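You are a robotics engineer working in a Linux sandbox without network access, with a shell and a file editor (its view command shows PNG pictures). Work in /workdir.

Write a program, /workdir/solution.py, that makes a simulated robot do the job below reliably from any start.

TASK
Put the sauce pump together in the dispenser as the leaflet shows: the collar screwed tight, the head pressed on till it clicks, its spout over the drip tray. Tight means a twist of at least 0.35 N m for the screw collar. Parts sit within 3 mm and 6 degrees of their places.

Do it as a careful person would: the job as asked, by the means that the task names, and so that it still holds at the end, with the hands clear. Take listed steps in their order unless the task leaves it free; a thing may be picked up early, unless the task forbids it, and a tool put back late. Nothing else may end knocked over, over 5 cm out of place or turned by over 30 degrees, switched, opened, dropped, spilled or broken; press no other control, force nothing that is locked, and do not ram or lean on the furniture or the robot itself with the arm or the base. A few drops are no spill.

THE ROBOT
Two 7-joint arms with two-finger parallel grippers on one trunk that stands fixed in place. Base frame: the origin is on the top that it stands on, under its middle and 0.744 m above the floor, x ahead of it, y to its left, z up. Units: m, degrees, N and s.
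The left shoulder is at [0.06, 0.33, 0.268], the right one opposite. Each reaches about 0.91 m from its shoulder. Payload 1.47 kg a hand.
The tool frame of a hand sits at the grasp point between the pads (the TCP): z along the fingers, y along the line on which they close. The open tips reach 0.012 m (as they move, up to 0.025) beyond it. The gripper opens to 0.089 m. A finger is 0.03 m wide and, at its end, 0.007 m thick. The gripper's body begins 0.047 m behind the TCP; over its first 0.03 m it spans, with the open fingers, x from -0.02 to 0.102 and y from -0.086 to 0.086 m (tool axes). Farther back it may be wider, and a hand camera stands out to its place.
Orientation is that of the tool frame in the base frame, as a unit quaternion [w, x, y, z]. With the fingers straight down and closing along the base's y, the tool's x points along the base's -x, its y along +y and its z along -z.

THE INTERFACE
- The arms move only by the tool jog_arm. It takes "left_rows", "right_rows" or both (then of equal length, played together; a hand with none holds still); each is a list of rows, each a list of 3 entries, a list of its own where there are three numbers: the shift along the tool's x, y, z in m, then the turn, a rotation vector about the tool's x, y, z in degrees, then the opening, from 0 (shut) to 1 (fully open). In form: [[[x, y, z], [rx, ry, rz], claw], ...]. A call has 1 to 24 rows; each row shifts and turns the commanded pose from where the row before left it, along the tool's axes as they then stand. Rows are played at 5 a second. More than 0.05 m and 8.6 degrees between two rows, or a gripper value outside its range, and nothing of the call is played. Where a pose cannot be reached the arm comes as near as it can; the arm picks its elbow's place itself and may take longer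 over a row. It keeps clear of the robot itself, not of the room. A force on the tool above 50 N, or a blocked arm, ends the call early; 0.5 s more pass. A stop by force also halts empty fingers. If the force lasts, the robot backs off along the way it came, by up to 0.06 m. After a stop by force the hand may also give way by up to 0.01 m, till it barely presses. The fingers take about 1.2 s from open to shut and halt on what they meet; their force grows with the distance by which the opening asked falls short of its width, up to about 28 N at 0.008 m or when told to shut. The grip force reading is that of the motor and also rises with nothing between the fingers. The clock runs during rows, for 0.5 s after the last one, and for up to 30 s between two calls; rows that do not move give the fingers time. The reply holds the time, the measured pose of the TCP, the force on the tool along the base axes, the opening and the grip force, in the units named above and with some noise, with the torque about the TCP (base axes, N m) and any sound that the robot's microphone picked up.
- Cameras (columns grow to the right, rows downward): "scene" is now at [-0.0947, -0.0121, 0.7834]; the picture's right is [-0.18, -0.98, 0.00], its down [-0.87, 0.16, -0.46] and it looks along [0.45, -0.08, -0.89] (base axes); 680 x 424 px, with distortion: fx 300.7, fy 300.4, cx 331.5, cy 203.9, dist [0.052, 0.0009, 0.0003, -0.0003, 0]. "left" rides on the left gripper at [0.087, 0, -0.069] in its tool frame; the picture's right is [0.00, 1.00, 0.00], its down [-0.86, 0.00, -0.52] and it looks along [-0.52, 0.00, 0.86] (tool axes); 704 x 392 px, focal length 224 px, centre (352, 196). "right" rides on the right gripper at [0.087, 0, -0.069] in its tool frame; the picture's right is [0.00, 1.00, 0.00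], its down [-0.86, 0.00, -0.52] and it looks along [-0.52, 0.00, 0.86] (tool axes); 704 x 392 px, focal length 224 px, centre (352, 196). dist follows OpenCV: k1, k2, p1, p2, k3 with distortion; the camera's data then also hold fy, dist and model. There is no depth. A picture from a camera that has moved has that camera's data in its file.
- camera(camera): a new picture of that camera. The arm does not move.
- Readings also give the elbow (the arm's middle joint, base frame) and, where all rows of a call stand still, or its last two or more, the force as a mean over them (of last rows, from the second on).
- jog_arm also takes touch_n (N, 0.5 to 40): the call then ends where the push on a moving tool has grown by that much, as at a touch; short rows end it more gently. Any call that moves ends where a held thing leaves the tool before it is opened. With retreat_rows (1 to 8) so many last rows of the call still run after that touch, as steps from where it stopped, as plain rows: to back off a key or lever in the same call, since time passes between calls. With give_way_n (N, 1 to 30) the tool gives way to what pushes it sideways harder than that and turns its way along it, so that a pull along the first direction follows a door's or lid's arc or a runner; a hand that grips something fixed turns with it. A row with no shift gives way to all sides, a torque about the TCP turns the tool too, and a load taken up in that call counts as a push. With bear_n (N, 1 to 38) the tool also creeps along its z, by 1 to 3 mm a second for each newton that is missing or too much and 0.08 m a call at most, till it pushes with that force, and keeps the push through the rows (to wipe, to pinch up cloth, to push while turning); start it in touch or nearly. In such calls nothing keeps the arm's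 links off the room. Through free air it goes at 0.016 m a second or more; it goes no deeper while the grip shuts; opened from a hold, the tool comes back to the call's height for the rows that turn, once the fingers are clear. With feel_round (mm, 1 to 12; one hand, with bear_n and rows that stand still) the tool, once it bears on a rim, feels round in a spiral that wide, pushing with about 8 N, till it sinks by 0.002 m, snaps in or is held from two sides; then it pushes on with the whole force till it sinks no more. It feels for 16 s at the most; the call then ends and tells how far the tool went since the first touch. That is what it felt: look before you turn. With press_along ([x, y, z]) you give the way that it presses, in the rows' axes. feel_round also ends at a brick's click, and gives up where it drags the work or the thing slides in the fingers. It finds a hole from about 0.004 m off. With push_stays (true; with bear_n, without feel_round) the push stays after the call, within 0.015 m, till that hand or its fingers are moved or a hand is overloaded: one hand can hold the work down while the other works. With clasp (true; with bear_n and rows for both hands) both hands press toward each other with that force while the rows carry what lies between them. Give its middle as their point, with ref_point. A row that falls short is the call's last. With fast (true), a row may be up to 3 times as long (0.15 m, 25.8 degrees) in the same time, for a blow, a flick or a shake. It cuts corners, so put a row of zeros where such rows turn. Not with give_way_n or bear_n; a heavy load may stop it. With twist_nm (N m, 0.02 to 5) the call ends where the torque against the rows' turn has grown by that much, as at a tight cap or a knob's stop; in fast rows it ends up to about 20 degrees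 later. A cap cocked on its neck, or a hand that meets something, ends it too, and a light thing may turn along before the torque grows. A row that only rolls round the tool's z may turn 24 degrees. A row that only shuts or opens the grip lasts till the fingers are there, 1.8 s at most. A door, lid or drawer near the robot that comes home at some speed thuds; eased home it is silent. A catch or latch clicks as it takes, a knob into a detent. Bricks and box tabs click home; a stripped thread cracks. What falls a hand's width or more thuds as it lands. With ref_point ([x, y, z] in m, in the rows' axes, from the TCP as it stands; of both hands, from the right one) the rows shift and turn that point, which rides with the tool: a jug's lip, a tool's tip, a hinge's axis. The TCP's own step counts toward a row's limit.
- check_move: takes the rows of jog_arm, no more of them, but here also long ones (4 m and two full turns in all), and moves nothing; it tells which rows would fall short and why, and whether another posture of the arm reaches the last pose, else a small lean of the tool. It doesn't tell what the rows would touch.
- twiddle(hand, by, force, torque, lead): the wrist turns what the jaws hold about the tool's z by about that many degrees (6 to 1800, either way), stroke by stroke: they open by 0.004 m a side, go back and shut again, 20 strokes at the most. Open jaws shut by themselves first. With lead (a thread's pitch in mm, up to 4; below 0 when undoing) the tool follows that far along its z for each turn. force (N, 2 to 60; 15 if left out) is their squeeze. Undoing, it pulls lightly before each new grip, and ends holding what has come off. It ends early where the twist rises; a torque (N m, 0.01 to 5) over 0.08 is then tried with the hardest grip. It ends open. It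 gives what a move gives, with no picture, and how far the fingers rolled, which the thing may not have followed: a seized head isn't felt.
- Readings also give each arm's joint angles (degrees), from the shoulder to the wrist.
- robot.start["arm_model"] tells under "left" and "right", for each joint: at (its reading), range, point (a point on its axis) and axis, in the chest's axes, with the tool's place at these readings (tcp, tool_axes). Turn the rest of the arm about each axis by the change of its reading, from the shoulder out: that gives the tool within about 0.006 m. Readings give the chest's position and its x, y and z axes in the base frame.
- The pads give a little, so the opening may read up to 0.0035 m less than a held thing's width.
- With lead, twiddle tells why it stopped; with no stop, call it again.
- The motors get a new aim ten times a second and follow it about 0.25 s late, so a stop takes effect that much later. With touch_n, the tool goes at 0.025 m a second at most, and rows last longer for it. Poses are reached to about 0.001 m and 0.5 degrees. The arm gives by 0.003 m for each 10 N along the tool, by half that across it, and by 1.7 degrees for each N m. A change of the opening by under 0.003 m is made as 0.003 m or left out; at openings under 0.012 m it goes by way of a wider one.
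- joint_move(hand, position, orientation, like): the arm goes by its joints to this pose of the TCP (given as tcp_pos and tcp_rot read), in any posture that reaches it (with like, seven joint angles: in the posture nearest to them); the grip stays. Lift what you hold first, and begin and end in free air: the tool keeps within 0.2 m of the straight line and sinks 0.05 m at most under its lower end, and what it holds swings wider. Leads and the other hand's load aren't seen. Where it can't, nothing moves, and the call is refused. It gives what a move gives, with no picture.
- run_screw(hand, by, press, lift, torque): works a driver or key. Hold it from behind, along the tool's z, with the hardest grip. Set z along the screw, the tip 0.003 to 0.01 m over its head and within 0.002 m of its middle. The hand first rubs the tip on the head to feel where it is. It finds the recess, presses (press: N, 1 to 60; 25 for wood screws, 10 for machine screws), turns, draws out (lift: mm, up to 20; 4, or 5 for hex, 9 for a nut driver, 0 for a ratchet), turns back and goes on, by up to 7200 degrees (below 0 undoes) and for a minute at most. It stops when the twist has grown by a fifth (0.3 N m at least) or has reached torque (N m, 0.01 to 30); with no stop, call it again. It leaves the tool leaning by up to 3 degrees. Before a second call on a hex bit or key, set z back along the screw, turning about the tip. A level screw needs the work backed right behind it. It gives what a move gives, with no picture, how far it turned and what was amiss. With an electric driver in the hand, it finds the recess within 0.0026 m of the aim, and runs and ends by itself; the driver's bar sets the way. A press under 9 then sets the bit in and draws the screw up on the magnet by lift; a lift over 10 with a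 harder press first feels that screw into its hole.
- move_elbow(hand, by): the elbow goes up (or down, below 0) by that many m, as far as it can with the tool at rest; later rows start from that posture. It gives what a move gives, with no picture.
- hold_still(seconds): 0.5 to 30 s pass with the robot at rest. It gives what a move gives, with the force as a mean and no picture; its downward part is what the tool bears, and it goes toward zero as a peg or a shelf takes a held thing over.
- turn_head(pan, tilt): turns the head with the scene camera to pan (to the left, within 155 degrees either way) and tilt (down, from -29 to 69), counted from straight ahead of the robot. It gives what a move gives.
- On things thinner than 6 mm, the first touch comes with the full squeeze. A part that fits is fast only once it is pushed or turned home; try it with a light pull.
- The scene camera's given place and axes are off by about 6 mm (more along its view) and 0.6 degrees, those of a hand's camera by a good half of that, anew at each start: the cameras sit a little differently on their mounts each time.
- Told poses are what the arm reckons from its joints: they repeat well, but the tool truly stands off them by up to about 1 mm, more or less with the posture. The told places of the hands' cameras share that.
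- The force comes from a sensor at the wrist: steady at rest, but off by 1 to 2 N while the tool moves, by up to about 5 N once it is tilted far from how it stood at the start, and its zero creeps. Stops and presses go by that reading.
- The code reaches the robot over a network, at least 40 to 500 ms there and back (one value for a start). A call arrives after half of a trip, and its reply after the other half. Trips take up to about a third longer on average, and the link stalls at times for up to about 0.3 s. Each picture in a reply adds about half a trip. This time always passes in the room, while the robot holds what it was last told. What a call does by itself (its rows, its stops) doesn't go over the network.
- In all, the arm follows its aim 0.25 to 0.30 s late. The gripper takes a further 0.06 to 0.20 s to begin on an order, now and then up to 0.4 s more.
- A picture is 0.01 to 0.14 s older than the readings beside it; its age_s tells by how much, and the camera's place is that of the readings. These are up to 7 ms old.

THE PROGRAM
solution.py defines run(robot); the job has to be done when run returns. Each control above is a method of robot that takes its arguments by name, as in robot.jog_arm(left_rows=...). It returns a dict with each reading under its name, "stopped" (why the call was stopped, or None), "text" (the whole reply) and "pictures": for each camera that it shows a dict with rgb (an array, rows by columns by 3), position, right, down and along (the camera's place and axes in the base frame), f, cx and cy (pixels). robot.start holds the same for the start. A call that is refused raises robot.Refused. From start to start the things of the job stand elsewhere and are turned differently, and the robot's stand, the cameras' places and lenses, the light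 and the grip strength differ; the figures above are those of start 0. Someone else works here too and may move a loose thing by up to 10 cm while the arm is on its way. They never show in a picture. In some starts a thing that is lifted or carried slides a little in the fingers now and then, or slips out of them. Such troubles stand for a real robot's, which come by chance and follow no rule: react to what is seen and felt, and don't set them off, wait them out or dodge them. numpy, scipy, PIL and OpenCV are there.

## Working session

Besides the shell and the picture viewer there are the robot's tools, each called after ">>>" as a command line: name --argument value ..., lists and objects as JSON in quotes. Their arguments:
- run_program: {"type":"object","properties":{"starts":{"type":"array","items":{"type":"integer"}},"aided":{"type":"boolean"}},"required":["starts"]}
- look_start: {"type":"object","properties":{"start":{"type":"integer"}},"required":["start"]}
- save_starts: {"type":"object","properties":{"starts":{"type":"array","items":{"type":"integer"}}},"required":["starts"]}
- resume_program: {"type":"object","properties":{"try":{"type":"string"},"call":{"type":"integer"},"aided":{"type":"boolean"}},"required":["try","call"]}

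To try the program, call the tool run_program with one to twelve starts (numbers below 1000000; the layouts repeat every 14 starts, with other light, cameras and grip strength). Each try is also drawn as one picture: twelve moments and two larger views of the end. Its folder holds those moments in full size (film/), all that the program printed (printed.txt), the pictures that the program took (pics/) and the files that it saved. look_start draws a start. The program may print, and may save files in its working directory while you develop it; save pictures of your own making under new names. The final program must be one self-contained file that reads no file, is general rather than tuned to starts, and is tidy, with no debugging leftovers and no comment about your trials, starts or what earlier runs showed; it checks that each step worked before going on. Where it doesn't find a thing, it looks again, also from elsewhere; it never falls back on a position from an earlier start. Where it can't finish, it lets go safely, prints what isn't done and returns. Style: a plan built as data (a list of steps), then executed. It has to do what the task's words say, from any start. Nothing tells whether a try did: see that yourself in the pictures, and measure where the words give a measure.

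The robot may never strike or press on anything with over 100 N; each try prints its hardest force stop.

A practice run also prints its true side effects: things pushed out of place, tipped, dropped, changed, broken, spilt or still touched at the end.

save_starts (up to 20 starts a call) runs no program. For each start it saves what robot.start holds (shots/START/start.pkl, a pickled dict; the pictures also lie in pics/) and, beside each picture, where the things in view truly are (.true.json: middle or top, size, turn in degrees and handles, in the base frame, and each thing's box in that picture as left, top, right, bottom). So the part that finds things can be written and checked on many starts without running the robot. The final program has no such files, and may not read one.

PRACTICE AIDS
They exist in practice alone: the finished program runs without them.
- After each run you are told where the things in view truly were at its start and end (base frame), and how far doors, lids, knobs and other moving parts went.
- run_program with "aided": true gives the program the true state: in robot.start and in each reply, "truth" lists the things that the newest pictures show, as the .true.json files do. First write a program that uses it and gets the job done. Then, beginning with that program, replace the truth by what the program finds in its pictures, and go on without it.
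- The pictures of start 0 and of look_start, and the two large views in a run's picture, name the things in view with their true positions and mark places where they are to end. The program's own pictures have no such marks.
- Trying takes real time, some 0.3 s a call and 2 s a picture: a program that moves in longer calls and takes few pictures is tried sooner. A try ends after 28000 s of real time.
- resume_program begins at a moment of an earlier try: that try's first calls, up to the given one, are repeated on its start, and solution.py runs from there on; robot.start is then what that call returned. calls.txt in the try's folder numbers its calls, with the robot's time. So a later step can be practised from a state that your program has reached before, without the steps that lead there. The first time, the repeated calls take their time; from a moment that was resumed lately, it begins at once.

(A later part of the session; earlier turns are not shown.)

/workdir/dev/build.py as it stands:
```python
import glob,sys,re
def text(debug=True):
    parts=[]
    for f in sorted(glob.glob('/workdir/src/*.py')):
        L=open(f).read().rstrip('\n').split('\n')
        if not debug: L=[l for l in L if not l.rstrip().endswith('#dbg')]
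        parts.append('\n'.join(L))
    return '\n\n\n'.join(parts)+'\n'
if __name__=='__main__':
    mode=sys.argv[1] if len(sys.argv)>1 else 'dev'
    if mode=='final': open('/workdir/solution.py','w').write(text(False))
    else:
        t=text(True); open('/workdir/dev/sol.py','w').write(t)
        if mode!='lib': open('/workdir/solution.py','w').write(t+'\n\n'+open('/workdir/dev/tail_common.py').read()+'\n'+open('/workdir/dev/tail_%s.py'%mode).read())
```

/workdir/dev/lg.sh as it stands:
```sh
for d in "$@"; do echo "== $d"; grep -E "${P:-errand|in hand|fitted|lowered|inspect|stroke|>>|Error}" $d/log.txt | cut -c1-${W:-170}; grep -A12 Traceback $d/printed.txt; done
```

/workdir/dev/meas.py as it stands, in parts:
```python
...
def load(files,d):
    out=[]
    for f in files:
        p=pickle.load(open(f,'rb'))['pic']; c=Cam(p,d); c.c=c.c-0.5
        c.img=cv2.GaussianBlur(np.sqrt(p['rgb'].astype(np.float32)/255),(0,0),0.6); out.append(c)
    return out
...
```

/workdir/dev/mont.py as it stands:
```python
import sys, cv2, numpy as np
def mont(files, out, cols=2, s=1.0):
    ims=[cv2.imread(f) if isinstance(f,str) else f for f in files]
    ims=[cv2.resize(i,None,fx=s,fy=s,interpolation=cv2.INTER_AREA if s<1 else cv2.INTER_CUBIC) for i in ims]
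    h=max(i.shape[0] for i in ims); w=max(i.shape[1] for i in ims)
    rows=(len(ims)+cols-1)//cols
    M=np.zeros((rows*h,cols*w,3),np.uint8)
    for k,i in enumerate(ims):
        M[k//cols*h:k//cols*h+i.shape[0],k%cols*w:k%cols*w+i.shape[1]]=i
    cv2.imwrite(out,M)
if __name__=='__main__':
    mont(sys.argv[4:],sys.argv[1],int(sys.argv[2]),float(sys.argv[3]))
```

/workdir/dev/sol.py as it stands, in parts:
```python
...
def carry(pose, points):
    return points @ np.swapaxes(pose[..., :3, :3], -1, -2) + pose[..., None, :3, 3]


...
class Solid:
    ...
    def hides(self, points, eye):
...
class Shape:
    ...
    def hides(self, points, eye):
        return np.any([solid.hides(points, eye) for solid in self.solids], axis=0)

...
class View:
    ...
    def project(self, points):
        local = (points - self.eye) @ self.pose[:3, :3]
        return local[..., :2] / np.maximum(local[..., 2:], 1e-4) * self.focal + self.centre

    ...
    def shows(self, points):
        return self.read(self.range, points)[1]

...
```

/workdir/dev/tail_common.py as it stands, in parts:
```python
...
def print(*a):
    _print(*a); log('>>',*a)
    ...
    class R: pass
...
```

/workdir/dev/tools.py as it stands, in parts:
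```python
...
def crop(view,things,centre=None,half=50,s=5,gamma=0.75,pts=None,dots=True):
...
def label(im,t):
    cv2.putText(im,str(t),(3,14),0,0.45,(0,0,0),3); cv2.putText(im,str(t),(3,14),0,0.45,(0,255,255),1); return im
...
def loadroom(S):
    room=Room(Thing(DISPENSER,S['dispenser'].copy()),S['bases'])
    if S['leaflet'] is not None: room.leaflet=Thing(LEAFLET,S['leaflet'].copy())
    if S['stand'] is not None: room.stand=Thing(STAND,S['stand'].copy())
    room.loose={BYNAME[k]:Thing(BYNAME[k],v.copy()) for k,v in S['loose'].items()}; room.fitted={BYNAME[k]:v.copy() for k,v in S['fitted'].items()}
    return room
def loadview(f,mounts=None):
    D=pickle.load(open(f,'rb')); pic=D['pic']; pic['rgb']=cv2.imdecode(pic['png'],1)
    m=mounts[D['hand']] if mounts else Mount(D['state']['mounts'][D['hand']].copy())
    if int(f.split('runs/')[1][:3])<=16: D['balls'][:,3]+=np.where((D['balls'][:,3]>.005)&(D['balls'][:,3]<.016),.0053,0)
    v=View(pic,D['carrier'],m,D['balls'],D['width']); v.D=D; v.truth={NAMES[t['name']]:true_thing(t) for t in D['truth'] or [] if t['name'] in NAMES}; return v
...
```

>>> run_program --starts '[169,171,172,173,152,154]' --aided true

```text
start 169: the program ran to its end; ended at 448 s after 284 calls; force stops 0; side effects: none; picture: runs/030_start169/film.png
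truly, at the start (base frame, m): pump barrel middle [0.322, -0.002, 0.045], turned 49.0 degrees; valve ball middle [0.063, 0.141, -0.001], turned 152.0 degrees; pump spring middle [0.155, -0.144, 0.013], turned -136.0 degrees; pump plunger middle [0.439, -0.334, 0.024], turned -117.0 degrees; portion ring middle [0.517, -0.478, -0.001], turned -9.0 degrees; screw collar middle [0.332, -0.342, 0.006], turned -148.0 degrees; pump head middle [0.566, -0.292, 0.006], turned -7.0 degrees; sauce pump leaflet middle [0.637, -0.068, 0.124], turned -55.0 degrees; drying stand middle [0.174, 0.015, 0.023], turned -58.0 degrees
truly, at the end (base frame, m): pump barrel middle [0.333, -0.174, 0.065], turned 36.0 degrees; pump plunger middle [0.333, -0.174, 0.133], turned -47.0 degrees; portion ring middle [0.517, -0.478, -0.001], turned -9.0 degrees; screw collar middle [0.322, -0.399, 0.006], turned -134.0 degrees; pump head middle [0.566, -0.292, 0.006], turned -7.0 degrees; sauce pump leaflet middle [0.637, -0.068, 0.124], turned -55.0 degrees
Trying to drop the ball into the barrel: test drop.
Trying to push the plunger into the barrel: test drop.
Trying to set the collar on the neck: test drop.
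Trying to set the collar on the neck: no hand can take the collar where it lies.
Trying to set the collar on the neck: no hand can take the collar where it lies.
Trying to set the collar on the neck: no hand can take the collar where it lies.
Trying to set the collar on the neck: no hand can take the collar where it lies.
Trying to set the collar on the neck: no hand can take the collar where it lies.
Not done: set the collar on the neck; screw the collar tight; slide the portion ring onto the stem; press the head on till it clicks; point the spout over the drip tray; take the hands clear.

start 171: the program ran to its end; ended at 640 s after 431 calls; force stops 0; side effects: none; picture: runs/030_start171/film.png
truly, at the start (base frame, m): pump barrel middle [0.252, -0.211, 0.044], turned -60.0 degrees; pump spring middle [0.551, -0.18, 0.011], turned 118.0 degrees; pump plunger middle [0.47, -0.092, 0.023], turned -166.0 degrees; portion ring middle [0.419, -0.477, -0.003], turned -17.0 degrees; screw collar middle [0.327, -0.387, 0.004], turned 115.0 degrees; pump head middle [0.652, -0.255, 0.005], turned 124.0 degrees; sauce pump leaflet middle [0.545, 0.081, 0.123], turned -41.0 degrees
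truly, at the end (base frame, m): pump plunger middle [0.407, -0.206, 0.132], turned 123.0 degrees; portion ring middle [0.407, -0.206, 0.128], turned 35.0 degrees; screw collar middle [0.407, -0.206, 0.107], turned -38.0 degrees; pump head middle [0.656, -0.208, 0.005], turned -80.0 degrees
Parking the left arm: there is no free way for the left arm.
Parking the left arm: there is no free way for the left arm.
Parking the left arm: there is no free way for the left arm.
Trying to drop the ball into the barrel: test drop.
Trying to push the plunger into the barrel: test drop.
Trying to set the collar on the neck: test drop.
Trying to slide the portion ring onto the stem: test drop.
Trying to press the head on till it clicks: test drop.
Trying to press the head on till it clicks: no hand can take the head where it lies.
Trying to press the head on till it clicks: no hand can take the head where it lies.
Trying to press the head on till it clicks: no hand can take the head where it lies.
Trying to press the head on till it clicks: no hand can take the head where it lies.
Trying to press the head on till it clicks: no hand can take the head where it lies.
Not done: press the head on till it clicks; point the spout over the drip tray; take the hands clear.

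start 172: the program ran to its end; ended at 426 s after 260 calls; force stops 0; side effects: none; picture: runs/030_start172/film.png
truly, at the start (base frame, m): pump barrel middle [0.281, -0.149, 0.046], turned 128.0 degrees; valve ball middle [0.396, 0.025, -0.001], turned 69.0 degrees; pump spring middle [0.419, -0.243, 0.013], turned -110.0 degrees; pump plunger middle [0.668, -0.075, 0.025], turned -165.0 degrees; portion ring middle [0.692, -0.199, -0.001], turned -39.0 degrees; screw collar middle [0.553, -0.333, 0.006], turned -47.0 degrees; pump head middle [0.684, -0.321, 0.007], turned 21.0 degrees; sauce pump leaflet middle [0.438, 0.151, 0.125], turned -5.0 degrees; drying stand middle [0.248, -0.063, 0.023], turned -11.0 degrees
truly, at the end (base frame, m): pump barrel middle [0.495, -0.074, 0.066], turned 148.0 degrees; valve ball middle [0.495, -0.074, 0.051], turned 145.0 degrees; pump spring middle [0.494, -0.073, 0.08], turned -84.0 degrees; pump plunger middle [0.495, -0.074, 0.134], turned 114.0 degrees; portion ring middle [0.692, -0.199, -0.001], turned -39.0 degrees; screw collar middle [0.617, -0.225, 0.006], turned -24.0 degrees; pump head middle [0.684, -0.321, 0.007], turned 21.0 degrees; sauce pump leaflet middle [0.438, 0.151, 0.125], turned -5.0 degrees; drying stand middle [0.248, -0.063, 0.023], turned -11.0 degrees
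Trying to drop the ball into the barrel: test drop.
Trying to push the plunger into the barrel: test drop.
Trying to set the collar on the neck: test drop.
Trying to set the collar on the neck: no hand can take the collar where it lies.
Trying to set the collar on the neck: no hand can take the collar where it lies.
Trying to set the collar on the neck: no hand can take the collar where it lies.
Trying to set the collar on the neck: no hand can take the collar where it lies.
Trying to set the collar on the neck: no hand can take the collar where it lies.
Not done: set the collar on the neck; screw the collar tight; slide the portion ring onto the stem; press the head on till it clicks; point the spout over the drip tray; take the hands clear.

start 173: the program ran to its end; ended at 239 s after 102 calls; force stops 0; side effects: none; picture: runs/030_start173/film.png
truly, at the start (base frame, m): pump barrel middle [0.77, 0.054, 0.049], turned -138.0 degrees; pump spring middle [0.657, 0.1, 0.017], turned 137.0 degrees; pump plunger middle [0.317, 0.311, 0.028], turned 123.0 degrees; portion ring middle [0.371, 0.109, 0.003], turned 8.0 degrees; screw collar middle [0.429, 0.353, 0.01], turned -113.0 degrees; pump head middle [0.229, 0.135, 0.01], turned -35.0 degrees; sauce pump leaflet middle [0.505, -0.102, 0.128], turned -171.0 degrees
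truly, at the end (base frame, m): pump barrel middle [0.77, 0.054, 0.049], turned -138.0 degrees; pump spring middle [0.657, 0.1, 0.017], turned 137.0 degrees; pump plunger middle [0.317, 0.311, 0.028], turned 123.0 degrees; portion ring middle [0.371, 0.109, 0.003], turned 8.0 degrees; screw collar middle [0.429, 0.353, 0.01], turned -113.0 degrees; pump head middle [0.229, 0.135, 0.01], turned -35.0 degrees; sauce pump leaflet middle [0.505, -0.102, 0.128], turned -171.0 degrees
Trying to find the dispenser: the dispenser, the leaflet and the stand do not all show.
Trying to find the dispenser: the dispenser, the leaflet and the stand do not all show.
Trying to find the dispenser: the dispenser, the leaflet and the stand do not all show.
Trying to find the dispenser: the dispenser, the leaflet and the stand do not all show.
Trying to find the dispenser: the dispenser, the leaflet and the stand do not all show.
Trying to find the dispenser: the dispenser, the leaflet and the stand do not all show.
Not done: find the dispenser; calibrate the hand cameras; find the parts; put the barrel into the dispenser's neck; drop the ball into the barrel; put the spring into the barrel; push the plunger into the barrel; set the collar on the neck; screw the collar tight; slide the portion ring onto the stem; press the head on till it clicks; point the spout over the drip tray; take the hands clear.

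start 152: the program ran to its end; ended at 608 s after 368 calls; force stops 0; side effects: none; picture: runs/030_start152/film.png
truly, at the start (base frame, m): pump barrel middle [0.09, -0.003, 0.048], turned -29.0 degrees; valve ball middle [0.236, -0.017, 0.001], turned -74.0 degrees; pump spring middle [-0.002, -0.201, 0.015], turned 68.0 degrees; pump plunger middle [0.047, -0.559, 0.027], turned -129.0 degrees; portion ring middle [0.233, -0.474, 0.001], turned 162.0 degrees; screw collar middle [0.259, -0.56, 0.008], turned -141.0 degrees; pump head middle [0.186, -0.68, 0.009], turned 143.0 degrees; sauce pump leaflet middle [0.393, -0.275, 0.127], turned -92.0 degrees; drying stand middle [0.172, -0.02, 0.025], turned -93.0 degrees
truly, at the end (base frame, m): pump barrel middle [0.196, -0.266, 0.068], turned -47.0 degrees; pump plunger middle [0.196, -0.266, 0.136], turned -73.0 degrees; portion ring middle [0.233, -0.474, 0.001], turned 162.0 degrees; screw collar middle [0.099, -0.498, 0.008], turned -42.0 degrees; pump head middle [0.186, -0.68, 0.009], turned 143.0 degrees; sauce pump leaflet middle [0.393, -0.275, 0.127], turned -92.0 degrees
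Trying to drop the ball into the barrel: test drop.
Trying to push the plunger into the barrel: test drop.
Trying to set the collar on the neck: test drop.
Trying to set the collar on the neck: no hand can take the collar where it lies.
Trying to set the collar on the neck: no hand can take the collar where it lies.
Trying to set the collar on the neck: no hand can take the collar where it lies.
Trying to set the collar on the neck: no hand can take the collar where it lies.
Trying to set the collar on the neck: no hand can take the collar where it lies.
Not done: set the collar on the neck; screw the collar tight; slide the portion ring onto the stem; press the head on till it clicks; point the spout over the drip tray; take the hands clear.

start 154: the program ran to its end; ended at 259 s after 168 calls; force stops 0; side effects: none; picture: runs/030_start154/film.png
truly, at the start (base frame, m): pump barrel middle [0.212, 0.294, 0.049], turned 155.0 degrees; valve ball middle [0.214, -0.119, 0.01], turned 26.0 degrees; pump spring middle [0.304, -0.215, 0.017], turned -61.0 degrees; pump plunger middle [0.199, -0.37, 0.028], turned -49.0 degrees; portion ring middle [0.243, -0.406, 0.003], turned 4.0 degrees; screw collar middle [0.441, -0.43, 0.01], turned 79.0 degrees; pump head middle [0.349, -0.343, 0.01], turned 7.0 degrees; sauce pump leaflet middle [0.6, -0.043, 0.128], turned -82.0 degrees; drying stand middle [0.213, 0.149, 0.027], turned -75.0 degrees
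truly, at the end (base frame, m): pump barrel middle [0.309, -0.079, 0.069], turned 125.0 degrees; valve ball middle [0.223, -0.104, 0.017], turned 21.0 degrees; pump spring middle [0.304, -0.215, 0.017], turned -61.0 degrees; pump plunger middle [0.199, -0.37, 0.028], turned -49.0 degrees; portion ring middle [0.243, -0.406, 0.003], turned 4.0 degrees; screw collar middle [0.441, -0.43, 0.01], turned 79.0 degrees; pump head middle [0.349, -0.343, 0.01], turned 7.0 degrees; drying stand middle [0.213, 0.149, 0.027], turned -75.0 degrees; sauce pump leaflet middle [0.6, -0.043, 0.128], turned -82.0 degrees
Trying to drop the ball into the barrel: the fingers met something on their way to the ball.
Trying to drop the ball into the barrel: the fingers met something on their way to the ball.
Trying to drop the ball into the barrel: the fingers met something on their way to the ball.
Trying to drop the ball into the barrel: the fingers met something on their way to the ball.
Trying to drop the ball into the barrel: test drop.
Trying to drop the ball into the barrel: the ball has slipped out of the fingers.
Not done: drop the ball into the barrel; put the spring into the barrel; push the plunger into the barrel; set the collar on the neck; screw the collar tight; slide the portion ring onto the stem; press the head on till it clicks; point the spout over the drip tray; take the hands clear.
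```

```bash
cd /workdir && P="DROPPED|errand (plun|ring|port|coll|head)|sought (collar|head) (180|9|8)" W=110 bash dev/lg.sh runs/030_start169 runs/030_start171 runs/030_start172 runs/030_start152 | grep -v "0\.[012][0-9]* \[" ; head -8 runs/030_start173/log.txt; grep -E "errand ball|glide|>>|gripped|lost|review ball" runs/030_start154/log.txt | cut -c1-175 | sed -n '13,22p;42,70p'
```

```text
== runs/030_start169
>> DROPPED ball [0.0618 0.1411 0.098 ] [([0.062, 0.141, -0.001], 5)]
errand plunger right True 2.1 tilt 0 lean 0 [ -1. -11.  -0. 142.   0.  49. 134.] [ 30. -30.  -0. 147.   0.  62
>> DROPPED plunger [ 0.4403 -0.3294  0.1348] [([0.398, -0.382, 0.001], 98)]
errand plunger right False 2.2 tilt 90 lean 98 [-12. -21.  -1. 159.   9.  37. -51.] [ 45.   2.   1. 137.  -4. 
errand plunger left False 6.1 tilt 45 lean 98 [ 68.  16.   1. 125. -58.  68. 139.] [ 48.  26.  -0. 100.   2.  
errand plunger left True 2.0 tilt 0 lean 0 [ 49. -16.   0. 147.  -0.  50.   4.] [61. 21. -0. 93. -0. 67.  3.]
errand collar left True 2.4 tilt 0 lean 0 [71. 61. -0. 40. -0. 79. 26.] [62. 20. -0. 90. -0. 70. 33.]
>> DROPPED collar [ 0.2901 -0.3403  0.1056] [([0.322, -0.399, 0.006], 180)]
   sought collar 180 0.53 [ 0.3225 -0.4     0.0051]
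   sought collar 180 0.53 [ 0.3224 -0.4     0.0051]
   sought collar 180 0.5 [ 0.3223 -0.3994  0.0053]
== runs/030_start171
>> DROPPED ball [ 0.1717 -0.2344  0.0965] [([0.172, -0.235, -0.003], 7)]
errand plunger right True 1.8 tilt 0 lean 0 [ 30.   6.   0. 123.   0.  51. 120.] [ 19. -18.  -0. 139.   0.  60
>> DROPPED plunger [ 0.4684 -0.0882  0.1327] [([0.54, -0.088, -0.001], 98)]
errand plunger left False 1.4 tilt 105 lean 98 [ 42.  39.   0.  80.  -9.  62. -84.] [ 46.  12.  -1. 120.   8. 
errand plunger left False 6.8 tilt 45 lean 98 [ 35.  13.  35. 133. -77.  62. 138.] [ 25.  11.  33. 125.   5.  
errand plunger right True 2.0 tilt 0 lean 0 [ 76.  -2.   0. 132.  -0.  49.  76.] [ 19. -18.  -0. 139.   0.  60
errand collar right True 2.7 tilt 10 lean 0 [ -8. -24.  -0. 157.  -7.  56. 147.] [ 24. -15.   0. 132.  -9.  69
>> DROPPED collar [ 0.3318 -0.3836  0.114 ] [([0.414, -0.376, 0.004], 0)]
errand collar right True 2.4 tilt 0 lean 0 [ -7. -13.   0. 149.   0.  44. 128.] [ 19. -19.  -0. 136.   0.  63.
errand portion ring right True 2.9 tilt 0 lean 0 [-22.  -5.   0. 143.   0.  42.  23.] [ 20. -19.  -0. 137.   0
>> DROPPED portion ring [ 0.4146 -0.4752  0.1066] [([0.366, -0.435, -0.003], 0)]
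errand portion ring right True 3.0 tilt 0 lean 0 [-19. -18.   0. 156.   0.  43. 116.] [ 20. -19.  -0. 137.   0
errand head right True 1.4 tilt 0 lean 0 [  6.  24.   0. 102.   0.  54. -48.] [ 19. -20.  -0. 136.   0.  64. 1
>> DROPPED head [ 0.6219 -0.2785  0.1146] [([0.656, -0.208, 0.005], 180)]
   sought head 180 0.36 [ 0.6233 -0.2142  0.0041]
== runs/030_start172
>> DROPPED ball [0.396  0.0275 0.0987] [([0.396, 0.026, -0.001], 0)]
errand plunger right True 1.8 tilt 0 lean 0 [ 23.  42.  -0.  68.   0.  69. 113.] [ 31.   8.   0. 111.   0.  62
>> DROPPED plunger [ 0.6736 -0.0627  0.1358] [([0.802, -0.061, 0.001], 98)]
errand plunger right False 2.8 tilt 120 lean 98 [ 21.  68.   1.  35. -10.  56.  24.] [  10.   69.   31.   30. 
errand plunger right False 4.0 tilt 60 lean 98 [ 31.  35.   3.  93. -52.  49. -78.] [  6.  44.   5. 103. -35. 
errand plunger right True 2.1 tilt 10 lean 0 [19. 61.  0. 39. -1. 70.  5.] [ 35.   9.   0. 108. -11.  66. 110.
errand collar right True 2.1 tilt 0 lean 0 [ -0.  12.  -0. 120.   0.  48.  89.] [ 30.   7.   0. 108.   0.  65.
>> DROPPED collar [ 0.5506 -0.3277  0.1161] [([0.617, -0.225, 0.006], 180)]
   sought collar 180 0.45 [ 0.6164 -0.2244  0.0058]
   sought collar 180 0.53 [ 0.6167 -0.2241  0.0058]
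== runs/030_start152
>> DROPPED ball [ 0.2343 -0.0149  0.1001] [([0.235, -0.016, 0.001], 0)]
errand plunger right True 3.6 tilt 20 lean 0 [-92. -26.   0. 152.  -1.  74.  -2.] [ 26. -49.   0. 156.  -0.  9
>> DROPPED plunger [ 0.0517 -0.5521  0.1367] [([0.053, -0.558, 0.003], 98)]
errand plunger right False 2.4 tilt 120 lean 98 [-87. -22.   0. 155.  -5.  69. -11.] [ 60.  20.   0. 107.  -4.
errand plunger left False 6.1 tilt 45 lean 98 [101.  27. -34. 114. -19.  85. 145.] [ 31.  24.  -0. 102.   1.  
errand plunger left True 2.3 tilt 0 lean 0 [ 32. -19.   0. 149.  -0.  50.   2.] [77. 29. -0. 81.  0. 70. 59.]
errand collar right True 3.6 tilt 20 lean 0 [-48.  -8.   0. 140.  -1.  67.  -3.] [-10. -55.  23. 152.  14. 100
>> DROPPED collar [ 0.2565 -0.55    0.1182] [([0.099, -0.498, 0.008], 180)]
   sought collar 180 0.6 [ 0.0981 -0.4973  0.0062]
furniture 0.5086582525730599 0.5108796567093816 0
   glide [  0.   0. -50.] off [-0.4 -0.7  0.3] [-0.1 -0.1 -0. ] F [ 0.1  0.1 -0.3] q [  94.  -54.  -47.  112.  -38.  106. -131.]  
   glide [  0.   0. -50.] off [-0.5  0.1 -0.4] [ 0.1 -0.  -0. ] F [-0.1  0.1 -0.5] q [  29.  -16.    5.  105.    1.   91. -146.]  
furniture 0.5096915557053767 0.47017345044021974 0
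   glide [  0.   0. -50.] off [-0.3  0.1  0.4] [-0.1 -0.1 -0. ] F [ 0.   0.  -0.1] q [  97.  -50.  -46.  102.  -36.  112. -132.]  
   glide [  0.   0. -50.] off [-0.1 -0.5 -0.6] [ 0.   0.  -0.1] F [-0.4 -0.2 -0.4] q [  29.  -13.    5.   93.    1.   99. -146.]  
furniture 0.5072012837070955 0.6223770523808422 0
   glide [  0.   0. -50.] off [ 0.3 -0.1  0.2] [-0.1 -0.   0. ] F [ 0.   0.  -0.3] q [  99.  -43.  -46.   90.  -34.  118. -136.]  
   review ball 0.74 [ 0.6 -0.6 -0.9] ('err', [0.6, -0.6, -0.9], 'lean 0.0/127', '')
   glide [-0.5 -0.3 74.6] off [ 0.   0.9 -0.5] [ 0.1 -0.1  0. ] F [-0.2  0.1  0.5] q [ 71.  17.   0. 127.  -0.  36. -79.]  
   review ball 0.71 [0.6 0.  0. ] ('err', [1.2, -0.6, -0.9], 'lean 0.0/127', '')
   glide [-0.1 -1.4 10.7] off [ 0.8 -0.7 -0.1] [ 0.1 -0.1  0. ] F [0.2 0.  0.2] q [ 70.  18.   0. 127.  -0.  35. -79.]  
   glide [ 0.4  1.  15.4] off [-0.5  0.6  3.8] [0.2 0.1 0. ] F [-0.2  0.6  1.2] q [ 70.  20.   1. 127.  -0.  33. -79.] stopped in row 1 (left hand): the force on the tool chan
>> Trying to drop the ball into the barrel: the fingers met something on their way to the ball.
   glide [ -0.1   0.4 -97.1] off [-0.6  0.3 -0.1] [-0.1 -0.1 -0. ] F [0.  0.1 0.1] q [ 69.   8.   2. 124.  -0.  48. -79.]  
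errand ball left True 3.1 tilt 0 lean 0 [ 35.  10.  37. 124.  -8.  48. -73.] [ 29.   5.  30. 120.  -3.  56. 106.]
   review ball 0.72 [0.  0.6 0. ] ('err', [1.2, 0.0, -0.9], 'lean 0.0/127', '')
   glide [-0.2  0.4 73.4] off [-0.3 -0.3  0.1] [-0.1  0.1 -0.3] F [-0.2  0.1  0. ] q [ 37.  20.  34. 127. -18.  38. -66.]  
>> Trying to drop the ball into the barrel: the fingers met something on their way to the ball.
   glide [ -0.2   0.7 -96.1] off [-0.4  0.7 -0.4] [-0.2 -0.1  0. ] F [-0.5 -0.2 -0.1] q [  1.  28.  75. 122. -34.  55. -54.]  
errand ball left True 3.4 tilt 10 lean 0 [107.  15. -35. 117.   1.  57. 132.] [ 90.  11. -30. 112.  -2.  66. 135.]
   review ball 0.62 [-1.4  0.   0. ] ('err', [0.2, -0.4, -0.9], 'lean 0.0/127', '')
   glide [-13.5  -1.8  72.3] off [-0.1  0.3 -0.1] [ 0.1 -0.1  0.2] F [ 0.5 -0.1 -0.2] q [101.  23. -29. 120.   5.  47. 131.]  
   review ball 0.63 [ 0.4 -0.6  0. ] ('err', [0.6, -1.0, -0.9], 'lean 0.0/127', '')
   glide [-2.4  1.4 10.9] off [ 0.5 -0.4  0.3] [ 0.   0.4 -0.4] F [ 0.3 -0.1 -0.1] q [100.  24. -28. 120.   6.  46. 129.]  
   glide [-2.6 -0.5 15.6] off [-0.6  0.1  2.8] [ 0.  -0.2  0.1] F [-0.2  0.2  0.4] q [102.  26. -29. 120.   8.  44. 129.] stopped in row 1 (left hand): the force on the tool c
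   gripped ball 0.0136 28.2 [-0.4  0.1  2.2]
   glide [  2.1   0.  -11.8] off [ 0.   0.5 -0.9] [ 0.1 -0.1 -0. ] F [ 0.3  0.1 -0.5] q [102.  25. -30. 120.   7.  45. 130.]  
   glide [ 15.5   0.2 -86.6] off [ 0.  -0.4 -0.3] [ 0.  0. -0.] F [ 0.2 -0.1 -0.6] q [104.  15. -32. 116.   0.  58. 133.]  
>> DROPPED ball [ 0.2145 -0.1198  0.1079] [([0.215, -0.118, 0.01], 98)]
>> Trying to drop the ball into the barrel: test drop.
errand ball left True 3.2 tilt 10 lean 0 [107.  15. -35. 117.   1.  57. 132.] [ 90.  11. -30. 112.  -2.  66. 135.]
   review ball 0.64 [ 0.2 -0.2  0. ] ('err', [0.0, 0.2, -0.9], 'lean 0.0/98', '')
   glide [-12.7   0.1  72.1] off [0.6 0.9 0.4] [-0.  -0.1  0.1] F [ 0.6  0.2 -0.1] q [102.  23. -29. 120.   5.  47. 130.]  
   review ball 0.61 [-0.4  0.4  0. ] ('err', [-0.4, 0.6, -0.9], 'lean 0.0/98', '')
   glide [-2.9 -0.4 11.2] off [-0.6 -0.7 -0.4] [-0.  -0.1 -0. ] F [ 0.1 -0.3 -0.4] q [101.  24. -28. 121.   6.  45. 130.]  
   glide [-1.7  0.2 15. ] off [ 0.1 -0.   3. ] [ 0.1 -0.  -0.1] F [-0.8  0.1  0.2] q [100.  26. -28. 121.   6.  43. 130.] stopped in row 1 (left hand): the force on the tool c
   gripped ball 0.0132 28.1 [0.4 0.1 1. ]
   glide [  2.1  -0.  -11.8] off [-0.5  0.4 -1. ] [ 0.  0. -0.] F [ 0.  -0.2 -0.4] q [101.  24. -28. 120.   6.  45. 130.]  
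   lost at [ 0.2148 -0.1167  0.1089] stopped in row 4 (left hand): the held thing left the tool; the commanded pose is now the measured one 0.0
>> Trying to drop the ball into the barrel: the ball has slipped out of the fingers.
>> Not done: drop the ball into the barrel; put the spring into the barrel; push the plunger into the barrel; set the collar on the neck; screw the collar tight; slide the por
```

```bash
cd /workdir && ls runs/030_start173/pics | head -8; python - <<'E'
import sys; sys.path.insert(0,'dev')
from tools import *
for d in ('169','171','172','152'):
    seen=set()
    for f in sorted(glob.glob('runs/030_start%s/v???.pkl'%d)):
        for t in pickle.load(open(f,'rb'))['truth'] or []:
            if t['name'] in('screw collar','pump head','portion ring','pump plunger') and t['tilt']>45 and t['centre'][2]<.03: seen.add((t['name'],t['tilt']))
    print(d,seen)
F=sorted(glob.glob('runs/030_start173/pics/*scene.png'))[:4]
mont([cv2.imread(f) for f in F],'v/a.png',2)
E
```

```text
000_left.json
000_left.png
000_right.json
000_right.png
000_scene.json
000_scene.png
001_scene.json
001_scene.png
169 {('pump plunger', 98), ('screw collar', 180)}
171 {('pump plunger', 98), ('pump head', 180)}
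172 {('pump plunger', 98), ('screw collar', 180)}
152 {('pump plunger', 98), ('screw collar', 180)}
```

View /workdir/v/a.png

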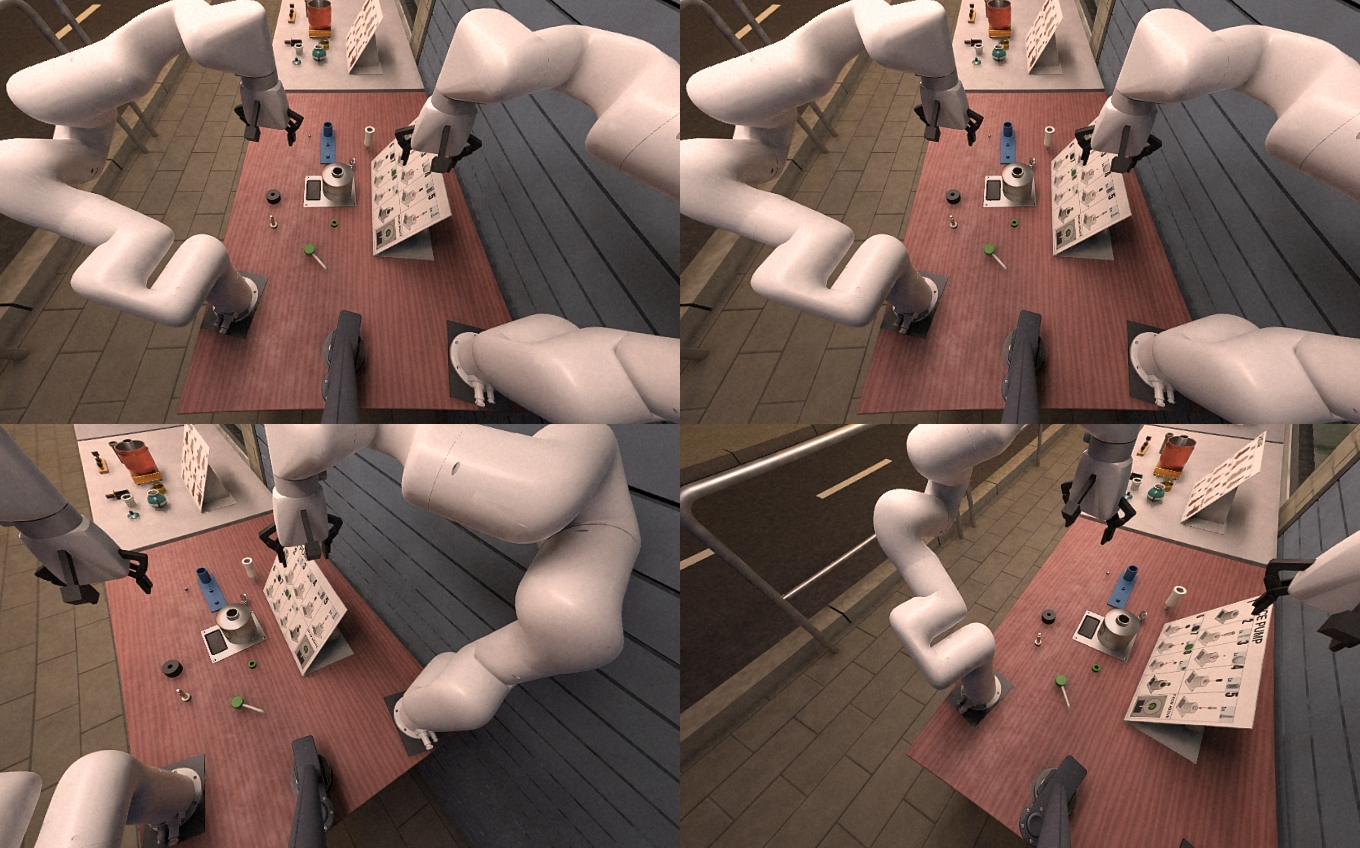

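>>> save_starts --starts '[173,200,201,202,203,204,205,206,207,208,209,210,211,212,213,214,215,216,217,218]'

```text
shots/173: start.pkl, pics/000_scene.true.json, pics/000_right.true.json, pics/000_left.true.json
shots/200: start.pkl, pics/000_scene.true.json, pics/000_right.true.json, pics/000_left.true.json
shots/201: start.pkl, pics/000_scene.true.json, pics/000_right.true.json, pics/000_left.true.json
shots/202: start.pkl, pics/000_scene.true.json, pics/000_right.true.json, pics/000_left.true.json
shots/203: start.pkl, pics/000_scene.true.json, pics/000_right.true.json, pics/000_left.true.json
shots/204: start.pkl, pics/000_scene.true.json, pics/000_right.true.json, pics/000_left.true.json
shots/205: start.pkl, pics/000_scene.true.json, pics/000_right.true.json, pics/000_left.true.json
shots/206: start.pkl, pics/000_scene.true.json, pics/000_right.true.json, pics/000_left.true.json
shots/207: start.pkl, pics/000_scene.true.json, pics/000_right.true.json, pics/000_left.true.json
shots/208: start.pkl, pics/000_scene.true.json, pics/000_right.true.json, pics/000_left.true.json
shots/209: start.pkl, pics/000_scene.true.json, pics/000_right.true.json, pics/000_left.true.json
shots/210: start.pkl, pics/000_scene.true.json, pics/000_right.true.json, pics/000_left.true.json
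shots/211: start.pkl, pics/000_scene.true.json, pics/000_right.true.json, pics/000_left.true.json
shots/212: start.pkl, pics/000_scene.true.json, pics/000_right.true.json, pics/000_left.true.json
shots/213: start.pkl, pics/000_scene.true.json, pics/000_right.true.json, pics/000_left.true.json
shots/214: start.pkl, pics/000_scene.true.json, pics/000_right.true.json, pics/000_left.true.json
shots/215: start.pkl, pics/000_scene.true.json, pics/000_right.true.json, pics/000_left.true.json
shots/216: start.pkl, pics/000_scene.true.json, pics/000_right.true.json, pics/000_left.true.json
shots/217: start.pkl, pics/000_scene.true.json, pics/000_right.true.json, pics/000_left.true.json
shots/218: start.pkl, pics/000_scene.true.json, pics/000_right.true.json, pics/000_left.true.json
```

```bash
cd /workdir && for d in runs/02[2349]_start* runs/030*; do grep -B1 "gripped" $d/log.txt | grep -A1 "stopped in" | paste - - | cut -c1-70,190-260 | sed "s|^|${d:5} |"; done; grep -B1 "met something" runs/030_start154/log.txt | grep glide | cut -c1-100;  grep -B5 "gripped ball" runs/024_start140/log.txt runs/022_start112/log.txt | cut -c1-140; grep "calibrate" runs/030_start154/log.txt | cut -c1-150
```

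```text
022_start112    glide [-0.2  0.4 14.6] off [ 0.2 -0.   2.8] [ 0.4 -0.1  0.4] F [-0.ipped ball 0.0141 27.9 [-0.9  0.   0.6]
024_start140    glide [-0.1 -0.3 15.1] off [ 0.  -0.3  2.3] [0.1 0.  0.4] F [-0.2  ed ball 0.014 27.8 [-0.2  0.3  0.7]
030_start154    glide [-2.6 -0.5 15.6] off [-0.6  0.1  2.8] [ 0.  -0.2  0.1] F [-0.ipped ball 0.0136 28.2 [-0.4  0.1  2.2]
030_start154 --	   glide [-1.7  0.2 15. ] off [ 0.1 -0.   3. ] [ 0.1 -0.  -0.1] F [
030_start154    gripped ball 0.0132 28.1 [0.4 0.1 1. ]	
030_start169    glide [-4.8  0.4 31.9] off [ 0.5 -0.3 -0.2] [ 0.  -0.1 -0. ] F [ 0.ipped plunger 0.0115 27.8 [ 0.2 -0.2  1. ]
   glide [ 0.4  1.  15.4] off [-0.5  0.6  3.8] [0.2 0.1 0. ] F [-0.2  0.6  1.2] q [ 70.  20.   1. 12
   glide [ 0.2 -0.6 14.8] off [ 0.6 -0.2  3.6] [0.1 0.1 0.2] F [-0.2  0.7  0.8] q [ 39.  24.  32. 12
   glide [-0.5 -0.  15.3] off [ 0.5 -0.4  3.8] [ 0.  -0.5  0. ] F [0.1 0.5 1.1] q [ 97.  22. -26. 12
   glide [ 0.4  0.7 15.5] off [-0.8 -0.2  3.5] [0.4 0.1 0.3] F [-0.4  0.2  0.8] q [ 13.  38.  59. 12
runs/024_start140/log.txt-   picture 13 left pick ball t=157 cpu=47
runs/024_start140/log.txt-   review spring 0.59 [ 0. -1. -1.] ('err', [1.0, -0.6, -1.4], 'lean 0.0/0', '')
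runs/024_start140/log.txt-   review ball 0.45 [0. 0. 0.] ('err', [1.2, 0.0, -0.4], 'lean 0.0/127', '')
runs/024_start140/log.txt-   glide [ 0.5  0.5 11. ] off [-0.2  0.2 -0.4] [ 0.1  0.  -0.1] F [0.  0.1 0. ] q [ 70.  18.   0. 127.  -0.  35. -
runs/024_start140/log.txt-   glide [-0.1 -0.3 15.1] off [ 0.  -0.3  2.3] [0.1 0.  0.4] F [-0.2  0.7  0.9] q [ 70.  20.   1. 127.  -0.  33. -
runs/024_start140/log.txt:   gripped ball 0.014 27.8 [-0.2  0.3  0.7]
--
runs/022_start112/log.txt-   picture 14 left pick ball t=128 cpu=27
runs/022_start112/log.txt-   review spring 0.63 [-1.   0.  -0.8] ('err', [1.6, -1.2, -1.6], 'lean 0.0/0', '')
runs/022_start112/log.txt-   review ball 0.66 [ 1.4 -0.4  0. ] ('err', [0.2, -0.2, -0.6], 'lean 0.0/127', '')
runs/022_start112/log.txt-   glide [-0.8 -1.6 11.5] off [ 0.  -0.4 -0.9] [-0.1 -0.  -0.1] F [-0.4 -0.3  0.2] q [ 72.  18.  -2. 127.   1.  34
runs/022_start112/log.txt-   glide [-0.2  0.4 14.6] off [ 0.2 -0.   2.8] [ 0.4 -0.1  0.4] F [-0.7  0.1  0.6] q [ 72.  20.  -1. 127.   0.  33
runs/022_start112/log.txt:   gripped ball 0.0141 27.9 [-0.9  0.   0.6]
   calibrate left ([-0.6, -0.3, -1.8], [-0.12, 0.04, 0.12]) ([308.5, -79.7, -1.6], [0.0, -0.0, -165.55]) [0.5692]
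   calibrate left ([-0.4, -0.3, -1.8], [-0.12, -0.02, 0.18]) ([308.5, -79.6, -1.4], [0.0, -0.0, -165.6]) [0.6133]
   calibrate left ([-0.5, -0.3, -1.7], [-0.16, 0.02, 0.19]) ([308.5, -79.4, -1.3], [0.0, -0.0, -165.6]) [0.6202]
   calibrate right ([0.9, -3.7, -3.2], [-0.32, -0.14, -0.02]) ([308.6, -78.4, -2.5], [0.0, 0.0, -165.48]) [0.5592]
   calibrate right ([0.6, -3.8, -3.1], [-0.39, 0.01, -0.05]) ([308.6, -78.7, -2.2], [0.0, -0.0, -165.45]) [0.6022]
   calibrate right ([0.6, -3.8, -3.2], [-0.38, -0.0, -0.09]) ([308.5, -78.7, -2.0], [0.0, -0.0, -165.42]) [0.5944]
DONE calibrate the hand cameras t=43
```

```bash
cd /workdir && ls runs/030_start154/film; python - <<'E'
import sys; sys.path.insert(0,'dev')
from tools import *
ims=[]; R=[]
for f in sorted(glob.glob('runs/030_start154/v???.pkl'))+sorted(glob.glob('runs/029_start156/v???.pkl'))+sorted(glob.glob('runs/024_start140/v???.pkl')):
    v=loadview(f); room=loadroom(v.D['state']); c=carry(room.dispenser.pose,np.array([[.09,0,.005]]))[0]
    if v.shows(c[None])[0] and not room.dispenser.hides(c[None]+.01*Z,v.eye)[0]:
        d=np.linalg.norm(c-v.eye); R.append((d*(.3+(v.eye-c)[2]/d),f,v,room,c,d))
R.sort(key=lambda r:r[0])
for _,f,v,room,c,d in R[:12:2]:
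    h=.07*224/d; ims.append(label(crop(v,[room.dispenser],v.project(c),half=h,s=220/h)[:438,:438],f[-12:]))
mont(ims,'v/a.png',3)
E
```

```text
00_0s.png
01_16s.png
02_36s.png
03_62s.png
04_87s.png
05_106s.png
06_127s.png
07_149s.png
08_176s.png
09_196s.png
10_224s.png
11_259s.png
```

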